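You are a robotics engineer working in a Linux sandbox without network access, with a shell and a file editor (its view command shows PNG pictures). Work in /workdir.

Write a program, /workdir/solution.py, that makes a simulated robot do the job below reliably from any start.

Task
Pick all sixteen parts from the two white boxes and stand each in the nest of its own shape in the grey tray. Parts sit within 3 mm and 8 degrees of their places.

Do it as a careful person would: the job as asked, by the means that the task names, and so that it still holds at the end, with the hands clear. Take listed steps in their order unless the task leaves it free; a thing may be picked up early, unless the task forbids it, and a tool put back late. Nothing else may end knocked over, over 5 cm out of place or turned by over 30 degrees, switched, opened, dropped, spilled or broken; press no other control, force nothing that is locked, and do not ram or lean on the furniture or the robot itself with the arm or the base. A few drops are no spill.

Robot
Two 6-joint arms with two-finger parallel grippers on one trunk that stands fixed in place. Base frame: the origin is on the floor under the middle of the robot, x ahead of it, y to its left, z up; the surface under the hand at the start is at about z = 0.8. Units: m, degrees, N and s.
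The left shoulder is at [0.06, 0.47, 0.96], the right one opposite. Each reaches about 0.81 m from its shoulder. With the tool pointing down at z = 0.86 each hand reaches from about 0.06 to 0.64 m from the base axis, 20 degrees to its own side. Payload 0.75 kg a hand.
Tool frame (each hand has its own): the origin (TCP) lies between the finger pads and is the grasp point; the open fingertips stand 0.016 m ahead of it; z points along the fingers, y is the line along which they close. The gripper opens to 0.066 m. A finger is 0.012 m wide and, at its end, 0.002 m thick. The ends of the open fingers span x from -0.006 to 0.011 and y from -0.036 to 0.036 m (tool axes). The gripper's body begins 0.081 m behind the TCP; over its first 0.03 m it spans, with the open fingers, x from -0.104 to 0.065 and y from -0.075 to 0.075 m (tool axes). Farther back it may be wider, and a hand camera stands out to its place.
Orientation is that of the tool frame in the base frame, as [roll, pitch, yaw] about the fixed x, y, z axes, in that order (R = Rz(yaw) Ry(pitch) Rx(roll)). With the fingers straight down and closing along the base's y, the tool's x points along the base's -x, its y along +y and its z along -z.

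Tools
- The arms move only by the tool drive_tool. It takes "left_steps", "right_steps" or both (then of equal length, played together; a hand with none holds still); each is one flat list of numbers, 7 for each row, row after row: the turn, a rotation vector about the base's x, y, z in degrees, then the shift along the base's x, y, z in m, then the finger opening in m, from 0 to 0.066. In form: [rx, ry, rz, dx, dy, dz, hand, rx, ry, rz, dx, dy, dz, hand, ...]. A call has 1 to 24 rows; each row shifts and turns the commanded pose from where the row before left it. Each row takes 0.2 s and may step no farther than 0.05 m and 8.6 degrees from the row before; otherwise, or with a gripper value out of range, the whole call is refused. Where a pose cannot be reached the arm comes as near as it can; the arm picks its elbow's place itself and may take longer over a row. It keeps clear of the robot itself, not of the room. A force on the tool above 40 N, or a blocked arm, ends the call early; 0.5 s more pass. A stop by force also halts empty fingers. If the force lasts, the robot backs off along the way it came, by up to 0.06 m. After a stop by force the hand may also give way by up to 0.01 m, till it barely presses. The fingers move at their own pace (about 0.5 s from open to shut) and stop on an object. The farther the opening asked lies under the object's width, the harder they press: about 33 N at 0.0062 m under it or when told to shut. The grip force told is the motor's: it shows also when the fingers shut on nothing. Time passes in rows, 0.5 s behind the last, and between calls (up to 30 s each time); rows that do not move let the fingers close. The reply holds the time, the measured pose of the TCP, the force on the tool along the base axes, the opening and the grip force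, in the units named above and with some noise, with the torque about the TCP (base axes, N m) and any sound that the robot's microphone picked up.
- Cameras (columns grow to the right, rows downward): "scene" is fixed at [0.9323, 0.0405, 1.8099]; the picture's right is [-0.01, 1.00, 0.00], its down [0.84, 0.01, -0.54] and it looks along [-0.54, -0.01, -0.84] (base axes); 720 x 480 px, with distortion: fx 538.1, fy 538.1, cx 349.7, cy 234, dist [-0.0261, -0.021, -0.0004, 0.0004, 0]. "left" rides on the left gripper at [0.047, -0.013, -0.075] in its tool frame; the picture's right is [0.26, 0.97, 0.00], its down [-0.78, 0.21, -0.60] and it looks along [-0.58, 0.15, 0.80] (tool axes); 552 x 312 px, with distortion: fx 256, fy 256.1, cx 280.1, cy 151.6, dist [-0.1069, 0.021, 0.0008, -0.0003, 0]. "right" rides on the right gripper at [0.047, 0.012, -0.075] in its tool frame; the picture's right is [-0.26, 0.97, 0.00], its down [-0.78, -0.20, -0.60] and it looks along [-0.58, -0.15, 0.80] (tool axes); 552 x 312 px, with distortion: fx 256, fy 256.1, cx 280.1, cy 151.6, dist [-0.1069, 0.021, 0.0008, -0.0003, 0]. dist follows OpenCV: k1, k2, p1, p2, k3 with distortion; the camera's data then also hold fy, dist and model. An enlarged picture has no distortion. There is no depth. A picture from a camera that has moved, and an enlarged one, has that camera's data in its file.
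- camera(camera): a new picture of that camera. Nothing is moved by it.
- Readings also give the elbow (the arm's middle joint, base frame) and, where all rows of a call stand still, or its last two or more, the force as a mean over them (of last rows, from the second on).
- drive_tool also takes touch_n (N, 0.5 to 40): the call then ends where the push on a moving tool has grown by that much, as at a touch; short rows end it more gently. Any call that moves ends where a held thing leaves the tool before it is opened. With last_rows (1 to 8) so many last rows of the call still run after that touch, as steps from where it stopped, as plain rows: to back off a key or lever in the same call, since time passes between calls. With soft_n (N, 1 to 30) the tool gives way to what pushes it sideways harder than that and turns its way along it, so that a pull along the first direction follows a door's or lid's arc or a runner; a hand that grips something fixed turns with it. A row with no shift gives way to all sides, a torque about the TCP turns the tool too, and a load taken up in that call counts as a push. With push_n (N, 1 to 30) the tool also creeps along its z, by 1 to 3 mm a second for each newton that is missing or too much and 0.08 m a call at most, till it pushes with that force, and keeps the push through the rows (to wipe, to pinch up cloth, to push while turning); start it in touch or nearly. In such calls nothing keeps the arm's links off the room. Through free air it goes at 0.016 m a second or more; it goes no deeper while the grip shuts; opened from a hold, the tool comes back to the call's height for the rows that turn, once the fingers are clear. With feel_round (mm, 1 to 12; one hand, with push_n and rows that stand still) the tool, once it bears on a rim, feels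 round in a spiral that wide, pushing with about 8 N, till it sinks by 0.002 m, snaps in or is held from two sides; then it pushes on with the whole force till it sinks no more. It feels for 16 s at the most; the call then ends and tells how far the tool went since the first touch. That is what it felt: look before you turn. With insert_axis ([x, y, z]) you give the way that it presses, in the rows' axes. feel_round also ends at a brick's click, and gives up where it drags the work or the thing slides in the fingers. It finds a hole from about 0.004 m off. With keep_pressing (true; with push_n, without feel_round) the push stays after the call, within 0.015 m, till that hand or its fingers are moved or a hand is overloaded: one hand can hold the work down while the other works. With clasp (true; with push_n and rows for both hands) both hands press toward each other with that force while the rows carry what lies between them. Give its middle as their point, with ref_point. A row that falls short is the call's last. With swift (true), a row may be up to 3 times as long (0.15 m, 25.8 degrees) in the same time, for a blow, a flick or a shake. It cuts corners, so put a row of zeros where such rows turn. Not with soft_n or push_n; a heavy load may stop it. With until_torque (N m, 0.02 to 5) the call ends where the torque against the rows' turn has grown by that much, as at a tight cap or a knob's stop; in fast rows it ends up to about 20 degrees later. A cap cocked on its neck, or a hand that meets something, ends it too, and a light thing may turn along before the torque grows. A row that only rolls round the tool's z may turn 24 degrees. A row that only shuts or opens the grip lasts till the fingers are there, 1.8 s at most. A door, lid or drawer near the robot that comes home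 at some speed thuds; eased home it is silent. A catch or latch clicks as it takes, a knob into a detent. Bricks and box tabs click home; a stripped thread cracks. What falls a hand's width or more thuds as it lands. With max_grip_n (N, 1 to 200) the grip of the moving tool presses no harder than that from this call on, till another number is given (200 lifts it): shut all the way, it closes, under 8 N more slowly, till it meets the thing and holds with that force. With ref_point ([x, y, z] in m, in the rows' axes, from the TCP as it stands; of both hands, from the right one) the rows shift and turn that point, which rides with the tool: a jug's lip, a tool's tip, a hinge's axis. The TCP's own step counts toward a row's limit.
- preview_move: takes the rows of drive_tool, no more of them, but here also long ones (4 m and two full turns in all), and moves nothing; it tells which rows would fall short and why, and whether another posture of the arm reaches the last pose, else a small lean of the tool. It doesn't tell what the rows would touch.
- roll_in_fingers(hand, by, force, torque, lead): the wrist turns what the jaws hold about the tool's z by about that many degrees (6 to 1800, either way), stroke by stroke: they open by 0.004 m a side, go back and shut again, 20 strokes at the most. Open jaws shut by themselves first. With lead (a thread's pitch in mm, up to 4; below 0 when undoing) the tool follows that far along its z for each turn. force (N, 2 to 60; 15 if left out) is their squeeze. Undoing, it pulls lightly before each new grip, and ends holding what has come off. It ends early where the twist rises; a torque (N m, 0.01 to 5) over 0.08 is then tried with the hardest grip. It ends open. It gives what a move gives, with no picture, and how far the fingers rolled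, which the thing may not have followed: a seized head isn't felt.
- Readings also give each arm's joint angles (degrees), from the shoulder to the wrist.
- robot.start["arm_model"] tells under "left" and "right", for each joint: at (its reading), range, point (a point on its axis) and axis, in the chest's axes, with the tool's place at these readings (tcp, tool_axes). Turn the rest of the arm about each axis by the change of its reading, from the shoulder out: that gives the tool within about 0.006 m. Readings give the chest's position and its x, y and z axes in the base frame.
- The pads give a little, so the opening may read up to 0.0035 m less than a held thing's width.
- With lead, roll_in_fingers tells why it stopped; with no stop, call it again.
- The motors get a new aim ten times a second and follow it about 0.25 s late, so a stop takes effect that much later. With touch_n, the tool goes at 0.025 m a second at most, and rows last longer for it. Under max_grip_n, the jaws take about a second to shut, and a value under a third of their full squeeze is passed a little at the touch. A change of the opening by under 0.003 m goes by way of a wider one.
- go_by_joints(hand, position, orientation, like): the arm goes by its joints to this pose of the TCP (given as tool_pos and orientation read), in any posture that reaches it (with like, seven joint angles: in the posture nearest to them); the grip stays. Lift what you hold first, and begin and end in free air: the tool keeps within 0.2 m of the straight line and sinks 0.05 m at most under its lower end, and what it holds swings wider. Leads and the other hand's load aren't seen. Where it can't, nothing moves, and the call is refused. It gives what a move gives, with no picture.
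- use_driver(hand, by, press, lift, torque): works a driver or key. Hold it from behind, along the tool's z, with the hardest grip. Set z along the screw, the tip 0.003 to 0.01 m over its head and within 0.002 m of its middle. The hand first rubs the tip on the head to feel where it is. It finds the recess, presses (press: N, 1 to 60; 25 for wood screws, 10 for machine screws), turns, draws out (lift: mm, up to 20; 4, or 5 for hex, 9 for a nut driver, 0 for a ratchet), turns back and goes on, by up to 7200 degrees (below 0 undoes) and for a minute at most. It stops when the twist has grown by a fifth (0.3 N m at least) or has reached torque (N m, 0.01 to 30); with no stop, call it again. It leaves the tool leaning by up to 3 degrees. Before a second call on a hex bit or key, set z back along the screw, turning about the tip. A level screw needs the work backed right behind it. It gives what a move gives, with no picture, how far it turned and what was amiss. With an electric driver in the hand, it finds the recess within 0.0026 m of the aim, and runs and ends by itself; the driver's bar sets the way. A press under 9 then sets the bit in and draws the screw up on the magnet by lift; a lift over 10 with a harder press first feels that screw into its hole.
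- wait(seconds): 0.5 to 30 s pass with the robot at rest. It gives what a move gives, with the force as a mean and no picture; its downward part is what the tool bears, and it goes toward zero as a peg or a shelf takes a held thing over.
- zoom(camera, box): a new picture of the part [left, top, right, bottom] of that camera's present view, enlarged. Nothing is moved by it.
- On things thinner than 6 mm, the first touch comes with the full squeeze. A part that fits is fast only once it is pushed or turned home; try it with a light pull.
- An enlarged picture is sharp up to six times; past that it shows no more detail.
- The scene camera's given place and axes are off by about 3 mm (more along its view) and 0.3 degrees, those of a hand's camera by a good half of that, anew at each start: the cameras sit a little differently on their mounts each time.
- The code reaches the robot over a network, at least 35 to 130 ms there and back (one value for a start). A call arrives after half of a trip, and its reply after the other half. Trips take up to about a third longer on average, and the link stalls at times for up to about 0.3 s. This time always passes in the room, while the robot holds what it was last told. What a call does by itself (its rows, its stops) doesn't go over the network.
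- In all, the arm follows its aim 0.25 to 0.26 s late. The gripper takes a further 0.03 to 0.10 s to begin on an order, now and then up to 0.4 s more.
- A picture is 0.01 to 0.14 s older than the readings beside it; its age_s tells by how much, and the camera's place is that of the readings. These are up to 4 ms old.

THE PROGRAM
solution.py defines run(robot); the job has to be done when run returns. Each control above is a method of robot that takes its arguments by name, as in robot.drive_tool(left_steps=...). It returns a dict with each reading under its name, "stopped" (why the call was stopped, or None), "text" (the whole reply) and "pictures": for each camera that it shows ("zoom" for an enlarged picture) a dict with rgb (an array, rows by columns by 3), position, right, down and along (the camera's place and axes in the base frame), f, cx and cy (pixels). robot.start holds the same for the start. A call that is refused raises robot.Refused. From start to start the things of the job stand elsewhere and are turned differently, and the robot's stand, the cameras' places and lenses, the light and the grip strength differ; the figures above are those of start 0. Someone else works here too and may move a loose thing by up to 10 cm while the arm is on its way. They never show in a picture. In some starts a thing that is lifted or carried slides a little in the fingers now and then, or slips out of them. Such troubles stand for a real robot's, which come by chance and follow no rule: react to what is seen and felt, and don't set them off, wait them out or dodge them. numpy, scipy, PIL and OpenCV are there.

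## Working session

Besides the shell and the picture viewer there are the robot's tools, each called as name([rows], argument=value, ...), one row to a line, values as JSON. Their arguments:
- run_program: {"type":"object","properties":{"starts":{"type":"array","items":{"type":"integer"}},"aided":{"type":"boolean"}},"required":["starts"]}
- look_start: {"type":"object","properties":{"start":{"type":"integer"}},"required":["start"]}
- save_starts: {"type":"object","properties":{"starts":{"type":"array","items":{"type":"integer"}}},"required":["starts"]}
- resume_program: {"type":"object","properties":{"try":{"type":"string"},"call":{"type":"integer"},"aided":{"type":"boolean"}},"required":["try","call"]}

Start 0 reads:
time_s: 0.0
left_tool_pos: [0.336, 0.1055, 1.0164]
left_orientation: [179.4, -0.6, 179.7]
left_ft_force: [-0.1, 0.4, 0.8]
left_wrist_torque: [-0.02, 0.03, -0.02]
left_width: 0.066
left_gripper_force: 0.1
left_joint angles: [52.8, 20.4, 0.0, 70.4, 0.2, 90.1, 52.5]
left_elbow: [0.157, 0.342, 1.2199]
right_tool_pos: [0.3634, -0.2048, 1.0166]
right_orientation: [-179.4, -0.7, -179.9]
right_ft_force: [-0.5, -0.4, -0.1]
right_wrist_torque: [0.01, 0.02, 0.04]
right_width: 0.066
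right_gripper_force: 0.1
right_joint angles: [41.2, 9.4, 0.0, 86.3, 0.0, 85.2, 41.0]
right_elbow: [0.1409, -0.3987, 1.2461]
chest position: [-0.0, -0.0, 0.9601]
chest axes: [[1.0, 0.0, 0.0], [0.0, 1.0, 0.0], [0.0, 0.0, 1.0]]
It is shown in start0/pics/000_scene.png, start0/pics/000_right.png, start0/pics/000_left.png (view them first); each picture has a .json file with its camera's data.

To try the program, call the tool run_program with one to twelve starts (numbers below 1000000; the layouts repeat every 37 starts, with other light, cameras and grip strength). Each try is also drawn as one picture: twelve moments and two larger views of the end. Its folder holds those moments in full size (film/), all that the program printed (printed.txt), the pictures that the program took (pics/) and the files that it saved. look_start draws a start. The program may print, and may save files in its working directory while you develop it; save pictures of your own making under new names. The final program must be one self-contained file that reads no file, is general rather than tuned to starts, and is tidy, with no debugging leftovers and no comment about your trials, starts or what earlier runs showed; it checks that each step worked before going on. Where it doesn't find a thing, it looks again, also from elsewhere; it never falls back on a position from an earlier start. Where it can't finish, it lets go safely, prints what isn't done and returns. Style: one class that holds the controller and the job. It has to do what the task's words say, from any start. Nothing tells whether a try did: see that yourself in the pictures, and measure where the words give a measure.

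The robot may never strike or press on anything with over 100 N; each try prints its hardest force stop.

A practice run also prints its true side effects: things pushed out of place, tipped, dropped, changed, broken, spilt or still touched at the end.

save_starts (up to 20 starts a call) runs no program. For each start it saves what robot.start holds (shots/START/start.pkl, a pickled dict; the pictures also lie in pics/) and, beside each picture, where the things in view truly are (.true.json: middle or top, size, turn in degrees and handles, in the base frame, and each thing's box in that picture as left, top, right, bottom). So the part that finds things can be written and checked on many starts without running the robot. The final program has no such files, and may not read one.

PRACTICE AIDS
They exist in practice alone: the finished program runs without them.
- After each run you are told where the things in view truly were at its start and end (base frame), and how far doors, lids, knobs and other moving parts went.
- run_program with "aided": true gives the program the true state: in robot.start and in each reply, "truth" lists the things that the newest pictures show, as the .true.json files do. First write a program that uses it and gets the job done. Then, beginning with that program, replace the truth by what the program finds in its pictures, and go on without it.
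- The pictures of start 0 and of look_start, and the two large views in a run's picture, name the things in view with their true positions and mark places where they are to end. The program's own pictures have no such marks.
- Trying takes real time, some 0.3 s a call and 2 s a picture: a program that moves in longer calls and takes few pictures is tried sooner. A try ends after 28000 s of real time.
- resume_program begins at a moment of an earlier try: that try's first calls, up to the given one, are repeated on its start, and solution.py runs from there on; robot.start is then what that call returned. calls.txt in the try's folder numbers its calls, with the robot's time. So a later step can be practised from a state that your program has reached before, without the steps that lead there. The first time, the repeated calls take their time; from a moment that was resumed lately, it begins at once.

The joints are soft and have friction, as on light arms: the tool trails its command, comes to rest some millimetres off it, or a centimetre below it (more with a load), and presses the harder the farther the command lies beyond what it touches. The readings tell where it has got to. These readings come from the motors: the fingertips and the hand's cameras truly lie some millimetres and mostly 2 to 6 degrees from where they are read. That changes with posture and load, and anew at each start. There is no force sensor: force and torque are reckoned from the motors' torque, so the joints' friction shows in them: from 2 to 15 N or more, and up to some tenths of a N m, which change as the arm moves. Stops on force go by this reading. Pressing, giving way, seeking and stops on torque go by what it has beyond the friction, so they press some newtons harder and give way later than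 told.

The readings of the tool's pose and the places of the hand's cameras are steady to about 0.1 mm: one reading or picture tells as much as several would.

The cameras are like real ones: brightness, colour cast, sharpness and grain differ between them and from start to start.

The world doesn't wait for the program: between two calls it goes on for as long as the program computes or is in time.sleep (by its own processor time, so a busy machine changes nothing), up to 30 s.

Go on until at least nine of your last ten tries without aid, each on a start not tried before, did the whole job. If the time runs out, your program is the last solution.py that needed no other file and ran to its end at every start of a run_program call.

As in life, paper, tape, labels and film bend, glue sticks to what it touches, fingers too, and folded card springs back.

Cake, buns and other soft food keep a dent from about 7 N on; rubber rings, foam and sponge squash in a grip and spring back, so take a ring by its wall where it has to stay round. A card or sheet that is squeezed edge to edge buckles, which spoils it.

```bash
cd /workdir; ls -laR . | head -50; nproc; free -g; python3 -c "import cv2, scipy, numpy; print(cv2.__version__, scipy.__version__, numpy.__version__)"; python3 --version; cat start0/pics/*.json
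```

```text
.:
total 16
drwxr-xr-x  4 agent agent 4096 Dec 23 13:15 .
drwxr-xr-x 22 root  root  4096 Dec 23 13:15 ..
drwxr-xr-x  2 agent agent 4096 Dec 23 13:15 pics
drwxr-xr-x  3 agent agent 4096 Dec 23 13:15 start0

./pics:
total 8
drwxr-xr-x 2 agent agent 4096 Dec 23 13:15 .
drwxr-xr-x 4 agent agent 4096 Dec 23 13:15 ..

./start0:
total 12
drwxr-xr-x 3 agent agent 4096 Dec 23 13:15 .
drwxr-xr-x 4 agent agent 4096 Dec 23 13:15 ..
drwxr-xr-x 2 agent agent 4096 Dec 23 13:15 pics

./start0/pics:
total 1096
drwxr-xr-x 2 agent agent   4096 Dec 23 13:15 .
drwxr-xr-x 3 agent agent   4096 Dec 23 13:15 ..
-rw-r--r-- 1 agent agent    275 Jan  1  1970 000_left.json
-rw-r--r-- 1 agent agent 277378 Jan  1  1970 000_left.png
-rw-r--r-- 1 agent agent    277 Jan  1  1970 000_right.json
-rw-r--r-- 1 agent agent 261649 Jan  1  1970 000_right.png
-rw-r--r-- 1 agent agent    277 Jan  1  1970 000_scene.json
-rw-r--r-- 1 agent agent 558830 Jan  1  1970 000_scene.png
2
               total        used        free      shared  buff/cache   available
Mem:               3           0           3           0           0           3
Swap:              0           0           0
4.12.0 1.16.1 2.3.5
Python 3.13.15
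{"position": [0.2898, 0.0916, 1.0922], "right": [-0.2505, 0.9681, 0.0146], "down": [0.784, 0.1939, 0.5898], "along": [0.5681, 0.1591, -0.8074], "f": 256.0, "cx": 280.1, "cy": 151.6, "fy": 256.1, "dist": [-0.1069, 0.021, 0.0008, -0.0003, 0], "model": "radial", "age_s": 0.046}{"position": [0.3171, -0.1912, 1.0924], "right": [0.2541, 0.9671, -0.0129], "down": [0.7834, -0.198, 0.5891], "along": [0.5671, -0.1597, -0.808], "f": 256.0, "cx": 280.1, "cy": 151.6, "fy": 256.1, "dist": [-0.1069, 0.021, 0.0008, -0.0003, 0], "model": "radial", "age_s": 0.023}{"position": [0.9323, 0.0405, 1.8099], "right": [-0.0114, 0.9999, 0.0], "down": [0.8425, 0.0096, -0.5386], "along": [-0.5386, -0.0061, -0.8426], "f": 538.1, "cx": 349.7, "cy": 234.0, "fy": 538.1, "dist": [-0.0261, -0.021, -0.0004, 0.0004, 0], "model": "radial", "age_s": 0.057}
```

View /workdir/start0/pics/000_scene.png

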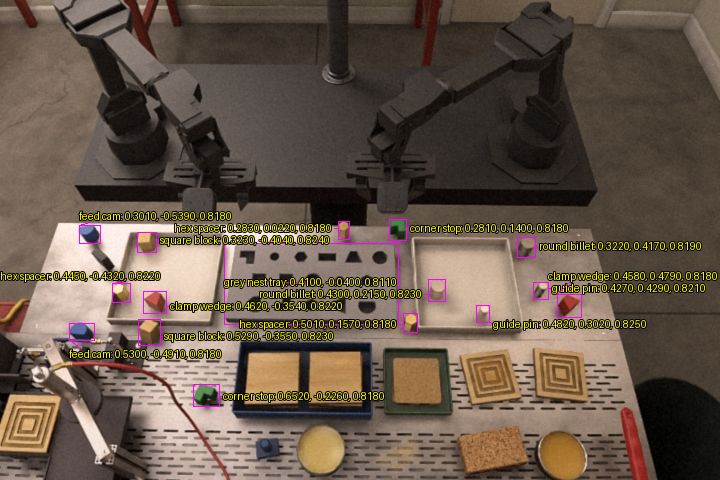

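View /workdir/start0/pics/000_right.png

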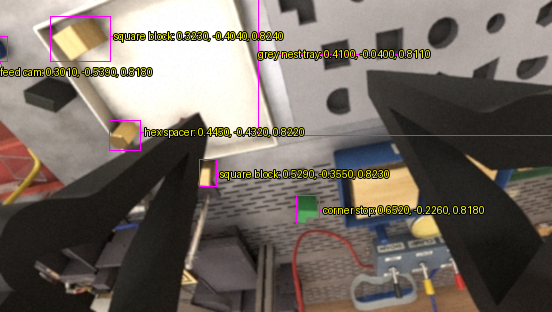

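View /workdir/start0/pics/000_left.png

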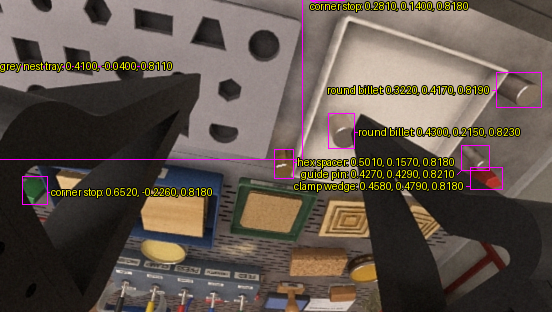

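save_starts(starts=[0,1,2,3,4,5,6,7,8,9,10,11,12,13,14,15,16,17,18,19])

```text
shots/0: start.pkl, pics/000_scene.true.json, pics/000_right.true.json, pics/000_left.true.json
shots/1: start.pkl, pics/000_scene.true.json, pics/000_right.true.json, pics/000_left.true.json
shots/2: start.pkl, pics/000_scene.true.json, pics/000_right.true.json, pics/000_left.true.json
shots/3: start.pkl, pics/000_scene.true.json, pics/000_right.true.json, pics/000_left.true.json
shots/4: start.pkl, pics/000_scene.true.json, pics/000_right.true.json, pics/000_left.true.json
shots/5: start.pkl, pics/000_scene.true.json, pics/000_right.true.json, pics/000_left.true.json
shots/6: start.pkl, pics/000_scene.true.json, pics/000_right.true.json, pics/000_left.true.json
shots/7: start.pkl, pics/000_scene.true.json, pics/000_right.true.json, pics/000_left.true.json
shots/8: start.pkl, pics/000_scene.true.json, pics/000_right.true.json, pics/000_left.true.json
shots/9: start.pkl, pics/000_scene.true.json, pics/000_right.true.json, pics/000_left.true.json
shots/10: start.pkl, pics/000_scene.true.json, pics/000_right.true.json, pics/000_left.true.json
shots/11: start.pkl, pics/000_scene.true.json, pics/000_right.true.json, pics/000_left.true.json
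shots/12: start.pkl, pics/000_scene.true.json, pics/000_right.true.json, pics/000_left.true.json
shots/13: start.pkl, pics/000_scene.true.json, pics/000_right.true.json, pics/000_left.true.json
shots/14: start.pkl, pics/000_scene.true.json, pics/000_right.true.json, pics/000_left.true.json
shots/15: start.pkl, pics/000_scene.true.json, pics/000_right.true.json, pics/000_left.true.json
shots/16: start.pkl, pics/000_scene.true.json, pics/000_right.true.json, pics/000_left.true.json
shots/17: start.pkl, pics/000_scene.true.json, pics/000_right.true.json, pics/000_left.true.json
shots/18: start.pkl, pics/000_scene.true.json, pics/000_right.true.json, pics/000_left.true.json
shots/19: start.pkl, pics/000_scene.true.json, pics/000_right.true.json, pics/000_left.true.json
```

look_start(start=1)

```text
time_s: 0.0
left_tool_pos: [0.3658, 0.201, 1.0167]
left_orientation: [179.4, -0.7, 179.8]
left_ft_force: [0.9, -1.0, 0.0]
left_wrist_torque: [-0.03, -0.01, 0.02]
left_width: 0.0659
left_gripper_force: 0.0
left_joint angles: [41.3, 10.2, 0.0, 85.2, 0.0, 85.5, 41.1]
left_elbow: [0.1438, 0.3961, 1.245]
right_tool_pos: [0.3433, -0.0787, 1.0154]
right_orientation: [-179.2, -0.6, -179.7]
right_ft_force: [-0.1, -1.6, -0.5]
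right_wrist_torque: [0.02, -0.02, -0.01]
right_width: 0.0659
right_gripper_force: 0.0
right_joint angles: [54.1, 26.4, 0.0, 61.1, 0.1, 93.5, 53.8]
right_elbow: [0.1699, -0.3189, 1.2021]
chest position: [-0.0001, 0.0001, 0.9602]
chest axes: [[1.0, -0.0002, 0.0], [0.0002, 1.0, 0.0], [0.0, 0.0, 1.0]]
pictures: runs/002_start1/pics/000_scene.png, runs/002_start1/pics/000_right.png, runs/002_start1/pics/000_left.png
```

```bash
cd /workdir; ls -R shots/0; cat shots/0/pics/000_scene.true.json; echo; python3 -c "
import pickle
s=pickle.load(open('shots/0/start.pkl','rb'))
for k,v in s.items():
    if k=='pictures':
        for c,p in v.items(): print(c,{a:(b if a!='rgb' else b.shape) for a,b in p.items()})
    else: print(k,repr(v))
"
```

```text
shots/0:
pics
start.pkl

shots/0/pics:
000_left.json
000_left.png
000_left.true.json
000_right.json
000_right.png
000_right.true.json
000_scene.json
000_scene.png
000_scene.true.json
{"time_s": 0.0, "things": [{"name": "grey nest tray", "centre": [0.41, -0.04, 0.811], "size": [0.344, 0.176, 0.022], "yaw": -90.0, "tilt": 0, "foot_top_z": [0.8, 0.822], "box": [224, 243, 398, 324]}, {"name": "hex spacer", "centre": [0.445, -0.432, 0.822], "size": [0.026, 0.023, 0.036], "yaw": 63.0, "tilt": 0, "foot_top_z": [0.804, 0.84], "box": [112, 283, 130, 302]}, {"name": "hex spacer", "centre": [0.501, 0.157, 0.818], "size": [0.026, 0.023, 0.036], "yaw": 1.0, "tilt": 0, "foot_top_z": [0.8, 0.836], "box": [403, 313, 417, 332]}, {"name": "hex spacer", "centre": [0.283, 0.022, 0.818], "size": [0.026, 0.023, 0.036], "yaw": 132.0, "tilt": 0, "foot_top_z": [0.8, 0.836], "box": [338, 221, 349, 239]}, {"name": "round billet", "centre": [0.322, 0.417, 0.819], "size": [0.03, 0.03, 0.038], "yaw": -37.0, "tilt": 0, "foot_top_z": [0.8, 0.838], "box": [517, 237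, 535, 257]}, {"name": "round billet", "centre": [0.43, 0.215, 0.823], "size": [0.03, 0.03, 0.038], "yaw": -26.0, "tilt": 0, "foot_top_z": [0.804, 0.842], "box": [428, 279, 445, 301]}, {"name": "guide pin", "centre": [0.482, 0.302, 0.825], "size": [0.018, 0.018, 0.042], "yaw": 102.0, "tilt": 0, "foot_top_z": [0.804, 0.846], "box": [476, 305, 489, 322]}, {"name": "guide pin", "centre": [0.427, 0.429, 0.821], "size": [0.018, 0.018, 0.042], "yaw": 121.0, "tilt": 0, "foot_top_z": [0.8, 0.842], "box": [533, 282, 548, 299]}, {"name": "square block", "centre": [0.529, -0.355, 0.823], "size": [0.026, 0.026, 0.04], "yaw": -111.0, "tilt": 20, "foot_top_z": [0.8, 0.846], "box": [138, 319, 160, 345]}, {"name": "square block", "centre": [0.323, -0.404, 0.824], "size": [0.026, 0.026, 0.04], "yaw": -173.0, "tilt": 0, "foot_top_z": [0.804, 0.844], "box": [137, 232, 156, 252]}, {"name": "corner stop", "centre": [0.281, 0.14, 0.818], "size": [0.03, 0.03, 0.036], "yaw": -83.0, "tilt": 0, "foot_top_z": [0.8, 0.836], "box": [389, 219, 406, 240]}, {"name": "corner stop", "centre": [0.652, -0.226, 0.818], "size": [0.03, 0.03, 0.036], "yaw": -17.0, "tilt": 0, "foot_top_z": [0.8, 0.836], "box": [193, 384, 219, 406]}, {"name": "clamp wedge", "centre": [0.458, 0.479, 0.818], "size": [0.034, 0.026, 0.036], "yaw": 130.0, "tilt": 0, "foot_top_z": [0.8, 0.836], "box": [557, 294, 581, 317]}, {"name": "clamp wedge", "centre": [0.462, -0.354, 0.822], "size": [0.034, 0.026, 0.036], "yaw": 64.0, "tilt": 0, "foot_top_z": [0.804, 0.84], "box": [143, 291, 166, 313]}, {"name": "feed cam", "centre": [0.301, -0.539, 0.818], "size": [0.034, 0.025, 0.036], "yaw": -80.0, "tilt": 0, "foot_top_z": [0.8, 0.836], "box": [79, 225, 100, 243]}, {"name": "feed cam", "centre": [0.53, -0.491, 0.818], "size": [0.034, 0.025, 0.036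], "yaw": 86.0, "tilt": 0, "foot_top_z": [0.8, 0.836], "box": [69, 323, 94, 340]}]}
stopped None
text 'time_s: 0.0\nleft_tool_pos: [0.336, 0.1055, 1.0164]\nleft_orientation: [179.4, -0.6, 179.7]\nleft_ft_force: [-0.1, 0.4, 0.8]\nleft_wrist_torque: [-0.02, 0.03, -0.02]\nleft_width: 0.066\nleft_gripper_force: 0.1\nleft_joint angles: [52.8, 20.4, 0.0, 70.4, 0.2, 90.1, 52.5]\nleft_elbow: [0.157, 0.342, 1.2199]\nright_tool_pos: [0.3634, -0.2048, 1.0166]\nright_orientation: [-179.4, -0.7, -179.9]\nright_ft_force: [-0.5, -0.4, -0.1]\nright_wrist_torque: [0.01, 0.02, 0.04]\nright_width: 0.066\nright_gripper_force: 0.1\nright_joint angles: [41.2, 9.4, 0.0, 86.3, 0.0, 85.2, 41.0]\nright_elbow: [0.1409, -0.3987, 1.2461]\nchest position: [-0.0, -0.0, 0.9601]\nchest axes: [[1.0, 0.0, 0.0], [0.0, 1.0, 0.0], [0.0, 0.0, 1.0]]'
time_s 0.0
left_tool_pos [0.336, 0.1055, 1.0164]
left_orientation [179.4, -0.6, 179.7]
left_ft_force [-0.1, 0.4, 0.8]
left_wrist_torque [-0.02, 0.03, -0.02]
left_width 0.066
left_gripper_force 0.1
left_joint angles [52.8, 20.4, 0.0, 70.4, 0.2, 90.1, 52.5]
left_elbow [0.157, 0.342, 1.2199]
right_tool_pos [0.3634, -0.2048, 1.0166]
right_orientation [-179.4, -0.7, -179.9]
right_ft_force [-0.5, -0.4, -0.1]
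right_wrist_torque [0.01, 0.02, 0.04]
right_width 0.066
right_gripper_force 0.1
right_joint angles [41.2, 9.4, 0.0, 86.3, 0.0, 85.2, 41.0]
right_elbow [0.1409, -0.3987, 1.2461]
chest position [-0.0, -0.0, 0.9601]
chest axes [[1.0, 0.0, 0.0], [0.0, 1.0, 0.0], [0.0, 0.0, 1.0]]
scene {'position': array([0.9323, 0.0405, 1.8099]), 'right': array([-0.0114,  0.9999,  0.    ]), 'down': array([ 0.8425,  0.0096, -0.5386]), 'along': array([-0.5386, -0.0061, -0.8426]), 'f': 538.1, 'cx': 349.7, 'cy': 234.0, 'fy': 538.1, 'dist': array([-0.0261, -0.021 , -0.0004,  0.0004,  0.    ]), 'model': 'radial', 'age_s': 0.057, 'rgb': (480, 720, 3)}
right {'position': array([ 0.3171, -0.1912,  1.0924]), 'right': array([ 0.2541,  0.9671, -0.0129]), 'down': array([ 0.7834, -0.198 ,  0.5891]), 'along': array([ 0.5671, -0.1597, -0.808 ]), 'f': 256.0, 'cx': 280.1, 'cy': 151.6, 'fy': 256.1, 'dist': array([-0.1069,  0.021 ,  0.0008, -0.0003,  0.    ]), 'model': 'radial', 'age_s': 0.023, 'rgb': (312, 552, 3)}
left {'position': array([0.2898, 0.0916, 1.0922]), 'right': array([-0.2505,  0.9681,  0.0146]), 'down': array([0.784 , 0.1939, 0.5898]), 'along': array([ 0.5681,  0.1591, -0.8074]), 'f': 256.0, 'cx': 280.1, 'cy': 151.6, 'fy': 256.1, 'dist': array([-0.1069,  0.021 ,  0.0008, -0.0003,  0.    ]), 'model': 'radial', 'age_s': 0.046, 'rgb': (312, 552, 3)}
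arm_model {'left': {'at': [52.79, 20.43, 0.0, 70.39, 0.16, 90.09, 52.47], 'range': [[-175.0, 175.0], [-104.0, 70.0], [0.0, 0.0], [2.0, 178.0], [-175.0, 175.0], [-105.0, 126.0], [-175.0, 175.0]], 'point': [[0.06, 0.47, -0.0481], [0.06, 0.47, 0.0], [0.06, 0.47, 0.0], [0.1571, 0.3421, 0.2603], [0.278, 0.1829, 0.2575], [0.3385, 0.1032, 0.256], [0.3372, 0.1044, 0.1513]], 'axis': [[0.0, 0.0, -1.0], [0.7965, 0.6047, 0.0], [0.0, 0.0, 0.0], [0.7965, 0.6047, 0.0], [-0.6046, 0.7964, 0.0144], [0.7964, 0.6047, -0.0027], [0.0118, -0.0111, 0.9999]], 'slides': [False, False, False, False, False, False, False], 'tcp': [0.3362, 0.1054, 0.0563], 'tool_axes': [[-0.9999, 0.0049, 0.0111], [0.005, 0.9999, 0.011], [-0.011, 0.0111, -0.9999]]}, 'right': {'at': [41.16, 9.4, 0.0, 86.33, -0.01, 85.21, 40.97], 'range': [[-175.0, 175.0], [-104.0, 70.0], [0.0, 0.0], [2.0, 178.0], [-175.0, 175.0], [-105.0, 126.0], [-175.0, 175.0]], 'point': [[0.06, -0.47, -0.048], [0.06, -0.47, 0.0], [0.06, -0.47, 0.0], [0.1411, -0.3991, 0.2862], [0.291, -0.2681, 0.2663], [0.3659, -0.2026, 0.2563], [0.3646, -0.2038, 0.1516]], 'axis': [[0.0, 0.0, 1.0], [-0.6582, 0.7529, 0.0], [0.0, 0.0, 0.0], [-0.6582, 0.7529, 0.0], [0.7491, 0.6549, -0.0999], [-0.6582, 0.7529, -0.0003], [-0.0122, -0.011, -0.9999]], 'slides': [False, False, False, False, False, False, False], 'tcp': [0.3635, -0.2048, 0.0566], 'tool_axes': [[-0.9999, -0.0026, 0.0115], [-0.0027, 0.9999, -0.011], [-0.0114, -0.011, -0.9999]]}}
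```

View /workdir/runs/002_start1/pics/000_scene.png

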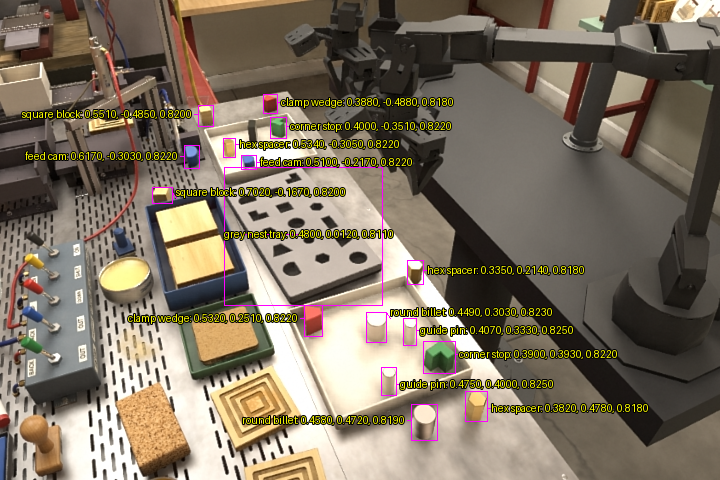

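save_starts(starts=[20,21,22,23,24,25,26,27,28,29,30,31,32,33,34,35,36,37,38,39])

```text
shots/20: start.pkl, pics/000_scene.true.json, pics/000_right.true.json, pics/000_left.true.json
shots/21: start.pkl, pics/000_scene.true.json, pics/000_right.true.json, pics/000_left.true.json
shots/22: start.pkl, pics/000_scene.true.json, pics/000_right.true.json, pics/000_left.true.json
shots/23: start.pkl, pics/000_scene.true.json, pics/000_right.true.json, pics/000_left.true.json
shots/24: start.pkl, pics/000_scene.true.json, pics/000_right.true.json, pics/000_left.true.json
shots/25: start.pkl, pics/000_scene.true.json, pics/000_right.true.json, pics/000_left.true.json
shots/26: start.pkl, pics/000_scene.true.json, pics/000_right.true.json, pics/000_left.true.json
shots/27: start.pkl, pics/000_scene.true.json, pics/000_right.true.json, pics/000_left.true.json
shots/28: start.pkl, pics/000_scene.true.json, pics/000_right.true.json, pics/000_left.true.json
shots/29: start.pkl, pics/000_scene.true.json, pics/000_right.true.json, pics/000_left.true.json
shots/30: start.pkl, pics/000_scene.true.json, pics/000_right.true.json, pics/000_left.true.json
shots/31: start.pkl, pics/000_scene.true.json, pics/000_right.true.json, pics/000_left.true.json
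shots/32: start.pkl, pics/000_scene.true.json, pics/000_right.true.json, pics/000_left.true.json
shots/33: start.pkl, pics/000_scene.true.json, pics/000_right.true.json, pics/000_left.true.json
shots/34: start.pkl, pics/000_scene.true.json, pics/000_right.true.json, pics/000_left.true.json
shots/35: start.pkl, pics/000_scene.true.json, pics/000_right.true.json, pics/000_left.true.json
shots/36: start.pkl, pics/000_scene.true.json, pics/000_right.true.json, pics/000_left.true.json
shots/37: start.pkl, pics/000_scene.true.json, pics/000_right.true.json, pics/000_left.true.json
shots/38: start.pkl, pics/000_scene.true.json, pics/000_right.true.json, pics/000_left.true.json
shots/39: start.pkl, pics/000_scene.true.json, pics/000_right.true.json, pics/000_left.true.json
```

```bash
cd /workdir; mkdir -p dev view; cat > dev/survey.py <<'E'
import pickle,json,numpy as np,cv2
ims=[]
for i in range(40):
    s=pickle.load(open(f'shots/{i}/start.pkl','rb'))
    p=s['pictures']['scene']
    t=json.load(open(f'shots/{i}/pics/000_scene.true.json'))['things']
    tr=[x for x in t if 'tray' in x['name']]
    print(i,p['position'],p['along'],p['f'],p['rgb'].shape,s['pictures']['left']['f'],s['pictures']['left']['rgb'].shape,len(t),tr[0]['centre'],tr[0]['yaw'],tr[0]['size'],[(x['name'],x['tilt']) for x in t if x['tilt']>2])
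    im=p['rgb'][:,:,::-1].copy(); cv2.putText(im,str(i),(10,30),0,1,(0,255,255),2); ims.append(im)
for k in range(0,40,4):
    cv2.imwrite(f'view/s{k}.png',np.vstack([np.hstack(ims[k:k+2]),np.hstack(ims[k+2:k+4])]))
E
python3 dev/survey.py
```

```text
0 [0.9323 0.0405 1.8099] [-0.5386 -0.0061 -0.8426] 538.1 (480, 720, 3) 256.0 (312, 552, 3) 16 [0.41, -0.04, 0.811] -90.0 [0.344, 0.176, 0.022] [('square block', 20)]
1 [0.7054 0.797  1.4722] [-0.2948 -0.7084 -0.6413] 551.5 (480, 720, 3) 256.0 (312, 552, 3) 16 [0.48, 0.012, 0.811] -84.0 [0.344, 0.176, 0.022] [('feed cam', 19)]
2 [0.7228 1.1417 1.7983] [-0.2165 -0.7234 -0.6556] 614.3 (480, 720, 3) 256.0 (312, 552, 3) 16 [0.51, 0.06, 0.811] -90.0 [0.344, 0.176, 0.022] []
3 [1.1874 0.1431 1.593 ] [-0.7415 -0.098  -0.6638] 600.6 (480, 720, 3) 256.0 (312, 552, 3) 16 [0.475, -0.001, 0.811] -89.0 [0.344, 0.176, 0.022] []
4 [ 0.8392 -0.6638  1.6184] [-0.4722  0.4749 -0.7426] 519.4 (480, 720, 3) 256.0 (312, 552, 3) 16 [0.433, -0.059, 0.811] -93.0 [0.344, 0.176, 0.022] []
5 [0.5771 0.6064 1.7189] [-0.2131 -0.5326 -0.8191] 475.7 (480, 720, 3) 256.0 (312, 552, 3) 16 [0.508, -0.074, 0.811] -88.0 [0.344, 0.176, 0.022] [('square block', 90)]
6 [0.9623 0.422  1.552 ] [-0.6123 -0.4575 -0.6448] 566.5 (480, 720, 3) 256.0 (312, 552, 3) 16 [0.436, -0.084, 0.811] -85.0 [0.344, 0.176, 0.022] []
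7 [ 1.0846 -0.0901  1.6817] [-0.6849  0.0405 -0.7275] 561.2 (480, 720, 3) 256.0 (312, 552, 3) 16 [0.468, -0.058, 0.811] -92.0 [0.344, 0.176, 0.022] []
8 [0.7737 0.6839 2.0974] [-0.3328 -0.4383 -0.8349] 619.8 (480, 720, 3) 256.0 (312, 552, 3) 16 [0.425, 0.031, 0.811] 87.0 [0.344, 0.176, 0.022] []
9 [ 1.0878 -0.2434  1.6051] [-0.664   0.2441 -0.7068] 609.7 (480, 720, 3) 256.0 (312, 552, 3) 16 [0.476, 0.054, 0.811] 94.0 [0.344, 0.176, 0.022] []
10 [ 1.2258 -0.0394  2.0748] [-0.6187 -0.0357 -0.7848] 645.6 (480, 720, 3) 256.0 (312, 552, 3) 16 [0.332, -0.157, 0.811] -86.0 [0.344, 0.176, 0.022] []
11 [1.0157 0.8765 1.7886] [-0.4169 -0.6027 -0.6804] 645.6 (480, 720, 3) 256.0 (312, 552, 3) 16 [0.553, -0.075, 0.811] -93.0 [0.344, 0.176, 0.022] [('hex spacer', 16)]
12 [1.0394 0.812  1.9654] [-0.491  -0.4698 -0.7336] 645.6 (480, 720, 3) 256.0 (312, 552, 3) 16 [0.431, 0.132, 0.811] 90.0 [0.344, 0.176, 0.022] []
13 [1.1458 0.2505 1.6354] [-0.6799 -0.2562 -0.687 ] 601.2 (480, 720, 3) 256.0 (312, 552, 3) 16 [0.449, -0.048, 0.811] -89.0 [0.344, 0.176, 0.022] []
14 [0.9901 0.798  1.8634] [-0.4877 -0.5067 -0.7109] 645.6 (480, 720, 3) 256.0 (312, 552, 3) 16 [0.41, -0.04, 0.811] -90.0 [0.344, 0.176, 0.022] []
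15 [ 1.0208 -0.4241  1.5005] [-0.6949  0.3589 -0.6231] 596.1 (480, 720, 3) 256.0 (312, 552, 3) 16 [0.375, 0.0, 0.811] -91.0 [0.344, 0.176, 0.022] []
16 [ 0.974  -0.3272  1.6695] [-0.6148  0.2443 -0.7499] 582.0 (480, 720, 3) 256.0 (312, 552, 3) 16 [0.412, -0.051, 0.811] -90.0 [0.344, 0.176, 0.022] [('square block', 90)]
17 [ 1.0772 -0.0248  1.64  ] [-0.6999  0.0103 -0.7142] 542.8 (480, 720, 3) 256.0 (312, 552, 3) 16 [0.422, -0.006, 0.811] -87.0 [0.344, 0.176, 0.022] []
18 [ 0.8816 -0.5403  1.6707] [-0.4596  0.4235 -0.7807] 479.1 (480, 720, 3) 256.0 (312, 552, 3) 16 [0.417, -0.102, 0.811] -85.0 [0.344, 0.176, 0.022] []
19 [0.7927 0.7406 1.6097] [-0.356  -0.5789 -0.7336] 474.4 (480, 720, 3) 256.0 (312, 552, 3) 16 [0.453, 0.077, 0.811] -91.0 [0.344, 0.176, 0.022] [('square block', 20)]
20 [ 0.956  -0.2088  1.7732] [-0.5118  0.2053 -0.8342] 555.4 (480, 720, 3) 256.0 (312, 552, 3) 16 [0.484, 0.02, 0.811] -92.0 [0.344, 0.176, 0.022] [('hex spacer', 90)]
21 [0.6828 0.5042 1.802 ] [-0.2124 -0.4533 -0.8657] 421.1 (480, 720, 3) 256.0 (312, 552, 3) 16 [0.571, -0.043, 0.811] -95.0 [0.344, 0.176, 0.022] []
22 [0.5271 0.7384 1.6751] [-0.1317 -0.5533 -0.8225] 475.5 (480, 720, 3) 256.0 (312, 552, 3) 16 [0.46, 0.06, 0.811] -90.0 [0.344, 0.176, 0.022] []
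23 [1.107  0.0857 1.6368] [-0.6931 -0.1335 -0.7083] 516.1 (480, 720, 3) 256.0 (312, 552, 3) 16 [0.483, -0.097, 0.811] -91.0 [0.344, 0.176, 0.022] [('clamp wedge', 90)]
24 [0.7961 0.4973 1.7102] [-0.3272 -0.4233 -0.8449] 522.5 (480, 720, 3) 256.0 (312, 552, 3) 16 [0.501, -0.092, 0.811] -84.0 [0.344, 0.176, 0.022] [('square block', 22)]
25 [0.7224 0.4726 1.7808] [-0.38   -0.3488 -0.8567] 521.2 (480, 720, 3) 256.0 (312, 552, 3) 16 [0.434, 0.017, 0.811] -89.0 [0.344, 0.176, 0.022] []
26 [1.0182 0.318  1.5666] [-0.6476 -0.3789 -0.6611] 555.6 (480, 720, 3) 256.0 (312, 552, 3) 16 [0.389, -0.134, 0.811] -88.0 [0.344, 0.176, 0.022] []
27 [1.0636 0.5928 1.5469] [-0.5591 -0.4863 -0.6715] 560.2 (480, 720, 3) 256.0 (312, 552, 3) 16 [0.522, 0.001, 0.811] -93.0 [0.344, 0.176, 0.022] []
28 [1.1731 0.7489 1.6568] [-0.6354 -0.5112 -0.5787] 645.6 (480, 720, 3) 256.0 (312, 552, 3) 16 [0.38, 0.024, 0.811] -88.0 [0.344, 0.176, 0.022] []
29 [0.9949 0.0116 1.7379] [-0.6115 -0.0304 -0.7906] 600.8 (480, 720, 3) 256.0 (312, 552, 3) 16 [0.46, -0.04, 0.811] -90.0 [0.344, 0.176, 0.022] []
30 [0.7536 0.48   1.7076] [-0.3326 -0.4212 -0.8438] 586.5 (480, 720, 3) 256.0 (312, 552, 3) 16 [0.36, -0.04, 0.811] -90.0 [0.344, 0.176, 0.022] []
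31 [ 1.0057 -0.6776  1.5307] [-0.5233  0.5315 -0.666 ] 505.3 (480, 720, 3) 256.0 (312, 552, 3) 16 [0.531, -0.09, 0.811] -90.0 [0.344, 0.176, 0.022] []
32 [ 1.3173 -0.5171  1.8926] [-0.6513  0.2704 -0.709 ] 645.6 (480, 720, 3) 256.0 (312, 552, 3) 16 [0.46, -0.09, 0.811] -90.0 [0.344, 0.176, 0.022] []
33 [ 1.0622 -0.0585  1.6265] [-0.709  -0.0098 -0.7052] 577.1 (480, 720, 3) 256.0 (312, 552, 3) 16 [0.428, -0.089, 0.811] -90.0 [0.344, 0.176, 0.022] []
34 [ 0.9318 -0.3108  1.712 ] [-0.5572  0.2254 -0.7992] 608.9 (480, 720, 3) 256.0 (312, 552, 3) 16 [0.41, -0.04, 0.811] -90.0 [0.344, 0.176, 0.022] []
35 [0.4177 0.6698 1.5958] [-0.148  -0.6606 -0.736 ] 474.4 (480, 720, 3) 256.0 (312, 552, 3) 16 [0.474, -0.088, 0.811] -93.0 [0.344, 0.176, 0.022] []
36 [1.2044 0.2633 1.5716] [-0.7215 -0.2532 -0.6444] 600.4 (480, 720, 3) 256.0 (312, 552, 3) 16 [0.497, -0.052, 0.811] -85.0 [0.344, 0.176, 0.022] []
37 [ 0.9532 -0.2697  1.7586] [-0.5324  0.2304 -0.8145] 545.7 (480, 720, 3) 256.0 (312, 552, 3) 16 [0.41, -0.04, 0.811] -90.0 [0.344, 0.176, 0.022] [('square block', 20)]
38 [0.6837 0.5048 1.7824] [-0.2324 -0.3992 -0.8869] 536.3 (480, 720, 3) 256.0 (312, 552, 3) 16 [0.48, 0.012, 0.811] -84.0 [0.344, 0.176, 0.022] [('feed cam', 19)]
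39 [1.2968 0.1024 1.5646] [-0.7936 -0.035  -0.6074] 577.4 (480, 720, 3) 256.0 (312, 552, 3) 16 [0.51, 0.06, 0.811] -90.0 [0.344, 0.176, 0.022] []
```

View /workdir/view/s0.png

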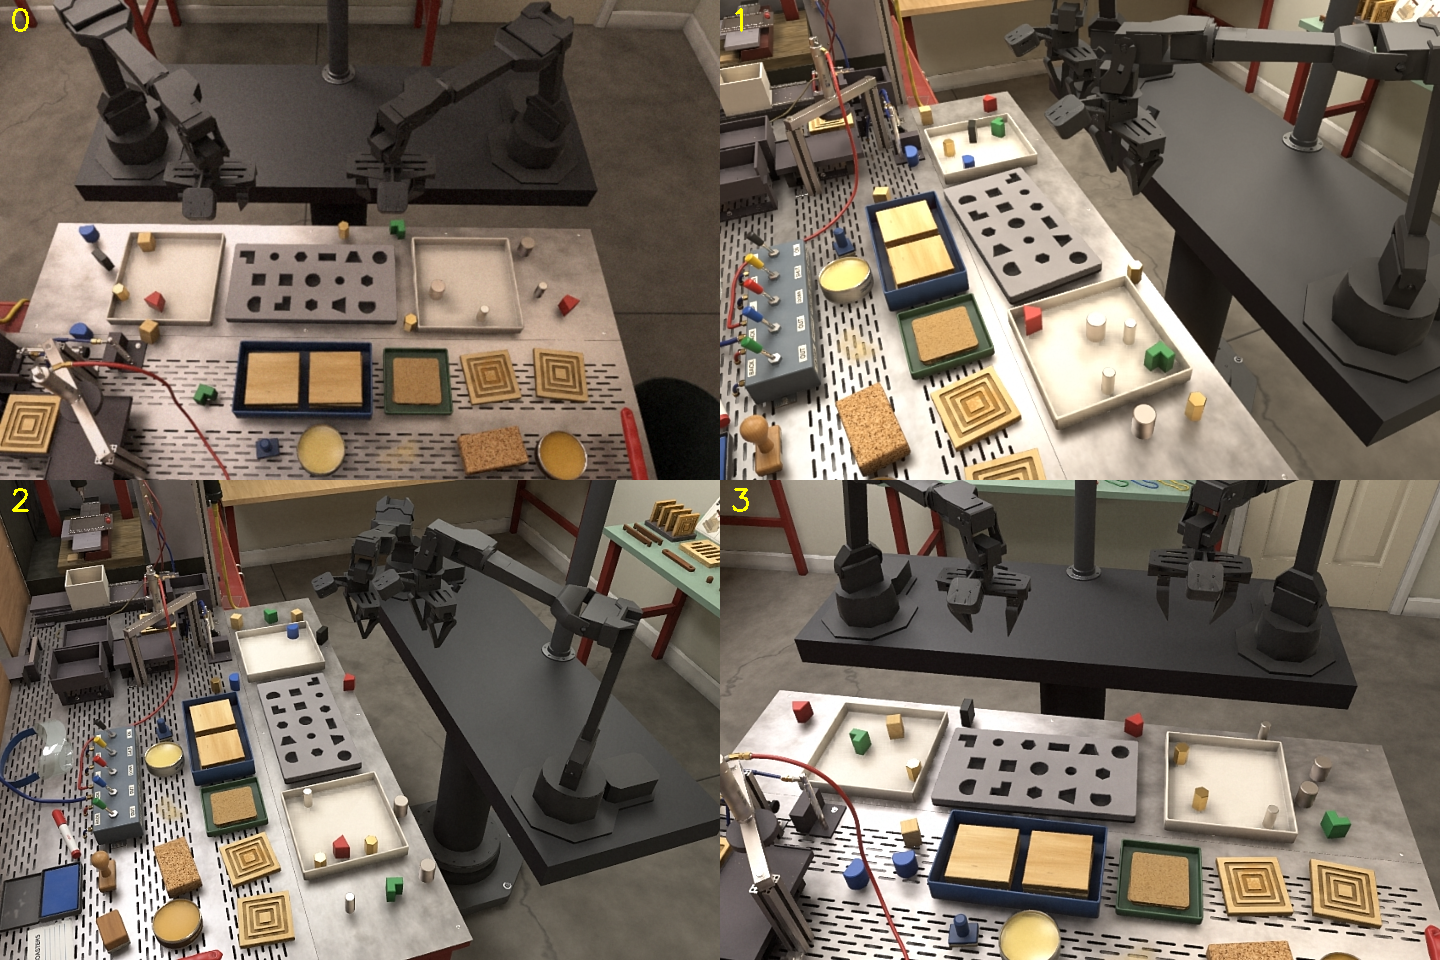

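View /workdir/view/s4.png

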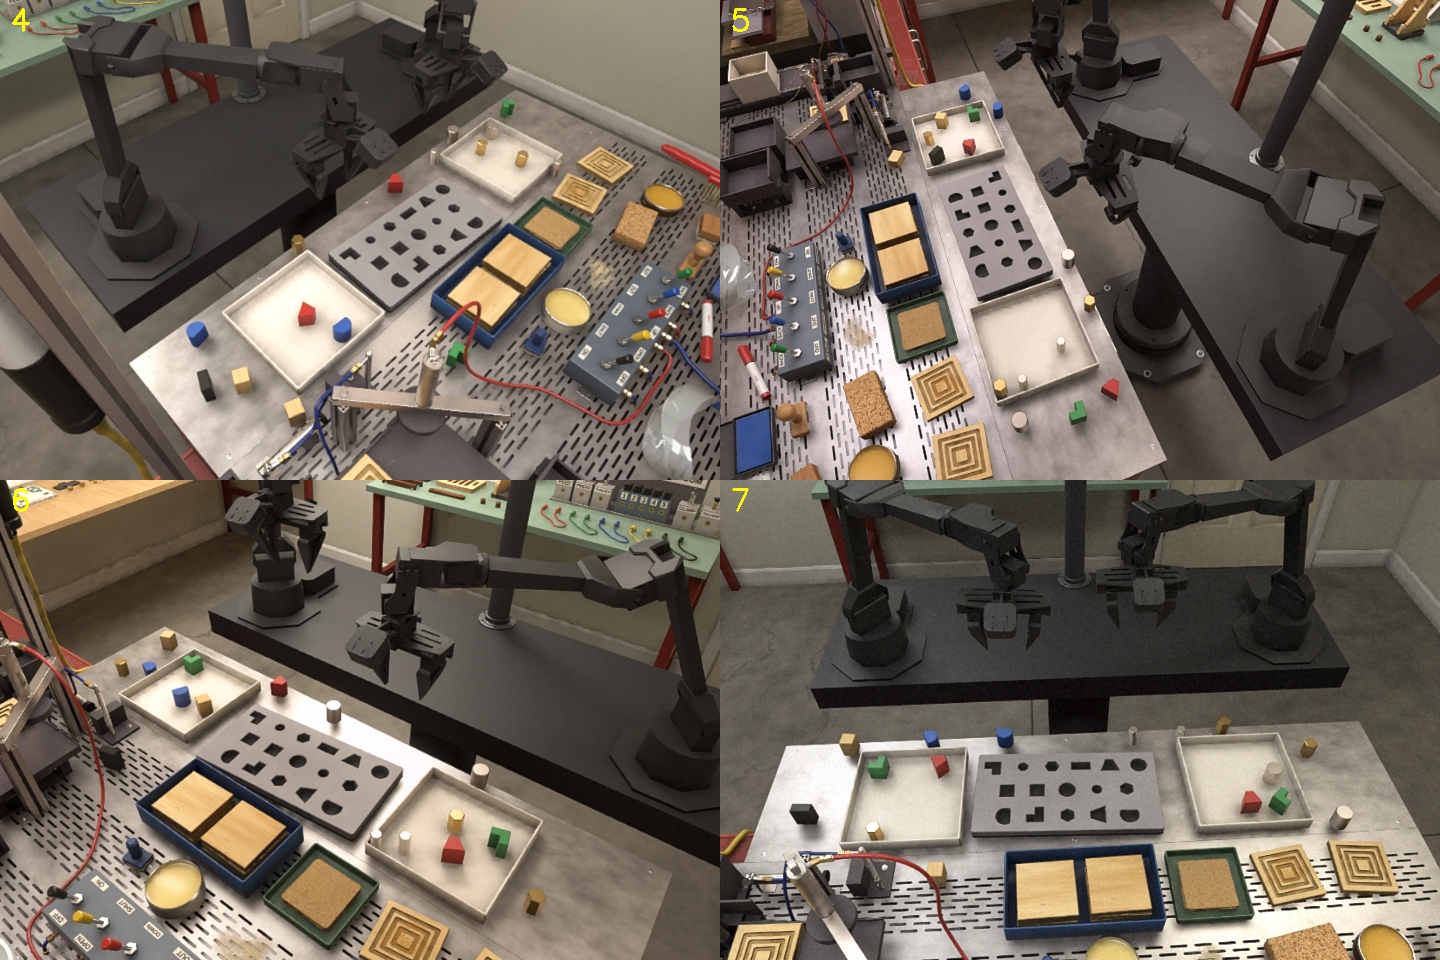

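View /workdir/view/s8.png

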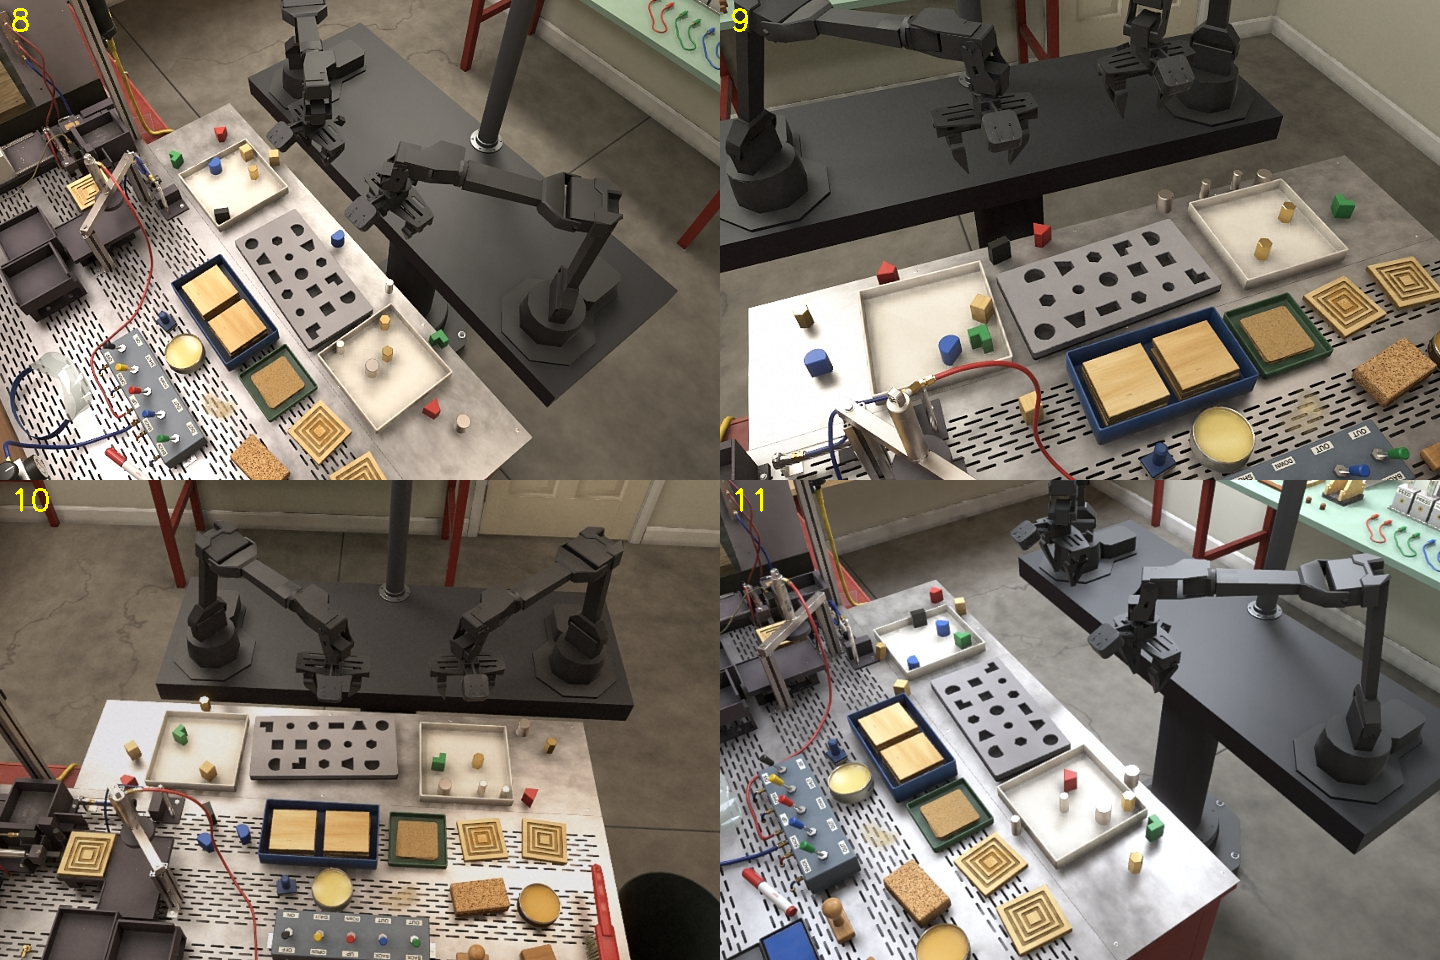

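View /workdir/view/s20.png

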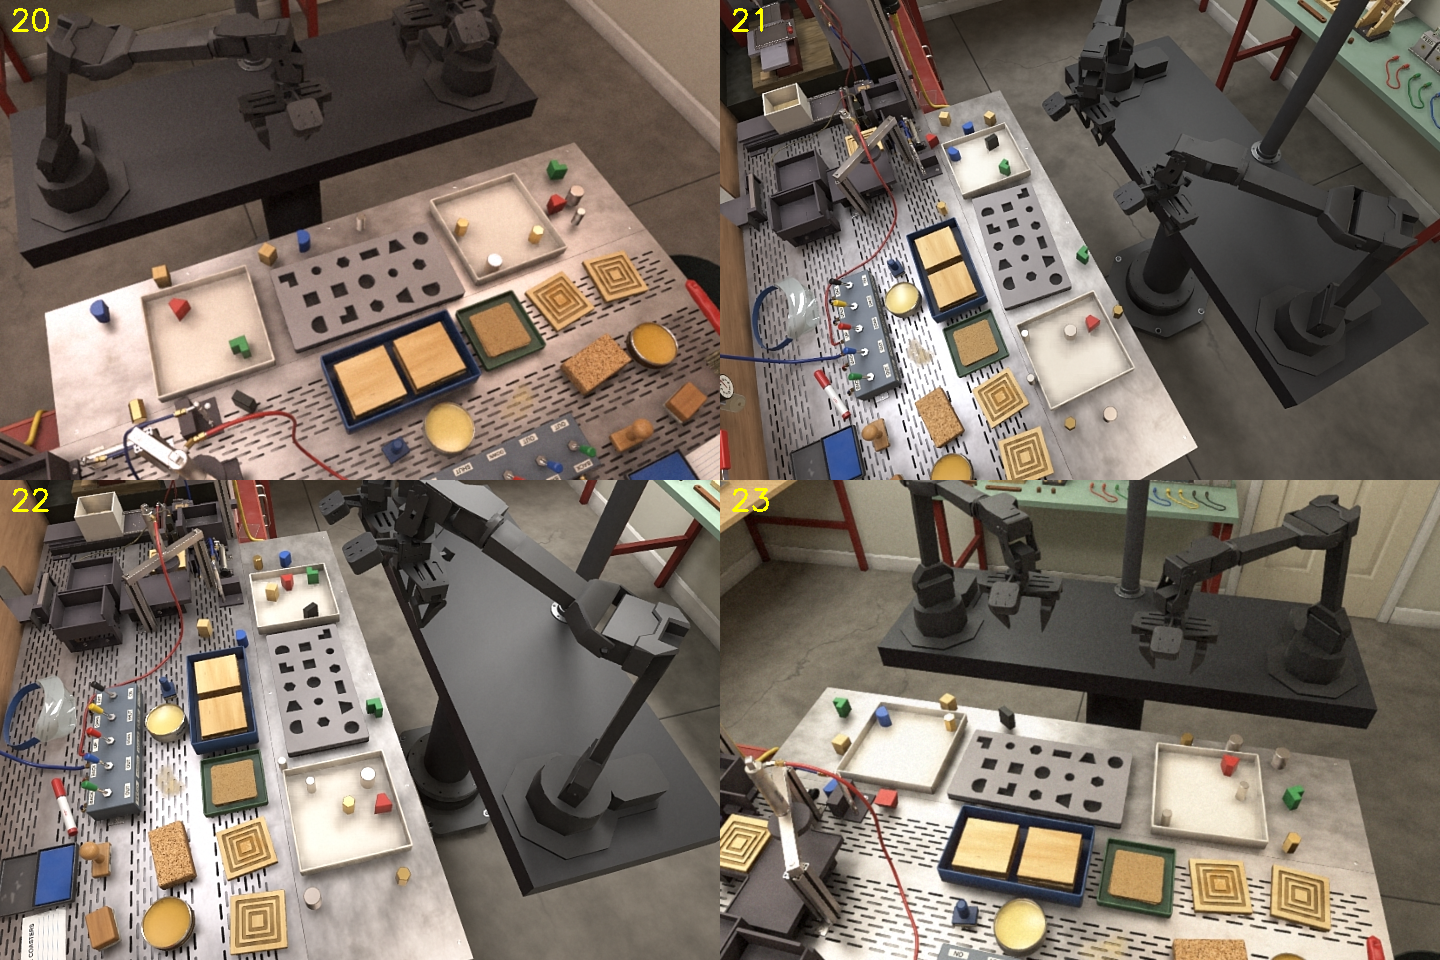

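```bash
cd /workdir; pip list 2>/dev/null | head -40; which gcc g++ cc; cat > solution.py <<'E'
import pickle, numpy as np, time
def run(robot):
    out=[]
    def z(cam,box):
        t=time.time()
        r=robot.zoom(camera=cam,box=box); out.append(r); p=r['pictures']['zoom']
        print(cam,box,{k:(v if k!='rgb' else v.shape) for k,v in p.items()},r['text'][:300],time.time()-t)
    z('scene',[215,222,410,352])
    z('scene',[220,240,340,320])
    z('scene',[290,245,410,325])
    z('scene',[60,215,180,295])
    z('scene',[60,280,180,360])
    z('scene',[390,265,510,345])
    z('scene',[480,235,600,315])
    z('scene',[320,200,440,280])
    z('left',[0,0,276,156])
    z('left',[0,0,552,312])
    z('scene',[0,300,240,460])
    z('scene',[100,200,150,400])
    pickle.dump(out,open('out.pkl','wb'))
    print([a for a in dir(robot) if not a.startswith('_')])
E
```

```text
which: no gcc in (/usr/local/sbin:/usr/local/bin:/usr/sbin:/usr/bin:/sbin:/bin)
which: no g++ in (/usr/local/sbin:/usr/local/bin:/usr/sbin:/usr/bin:/sbin:/bin)
which: no cc in (/usr/local/sbin:/usr/local/bin:/usr/sbin:/usr/bin:/sbin:/bin)
```

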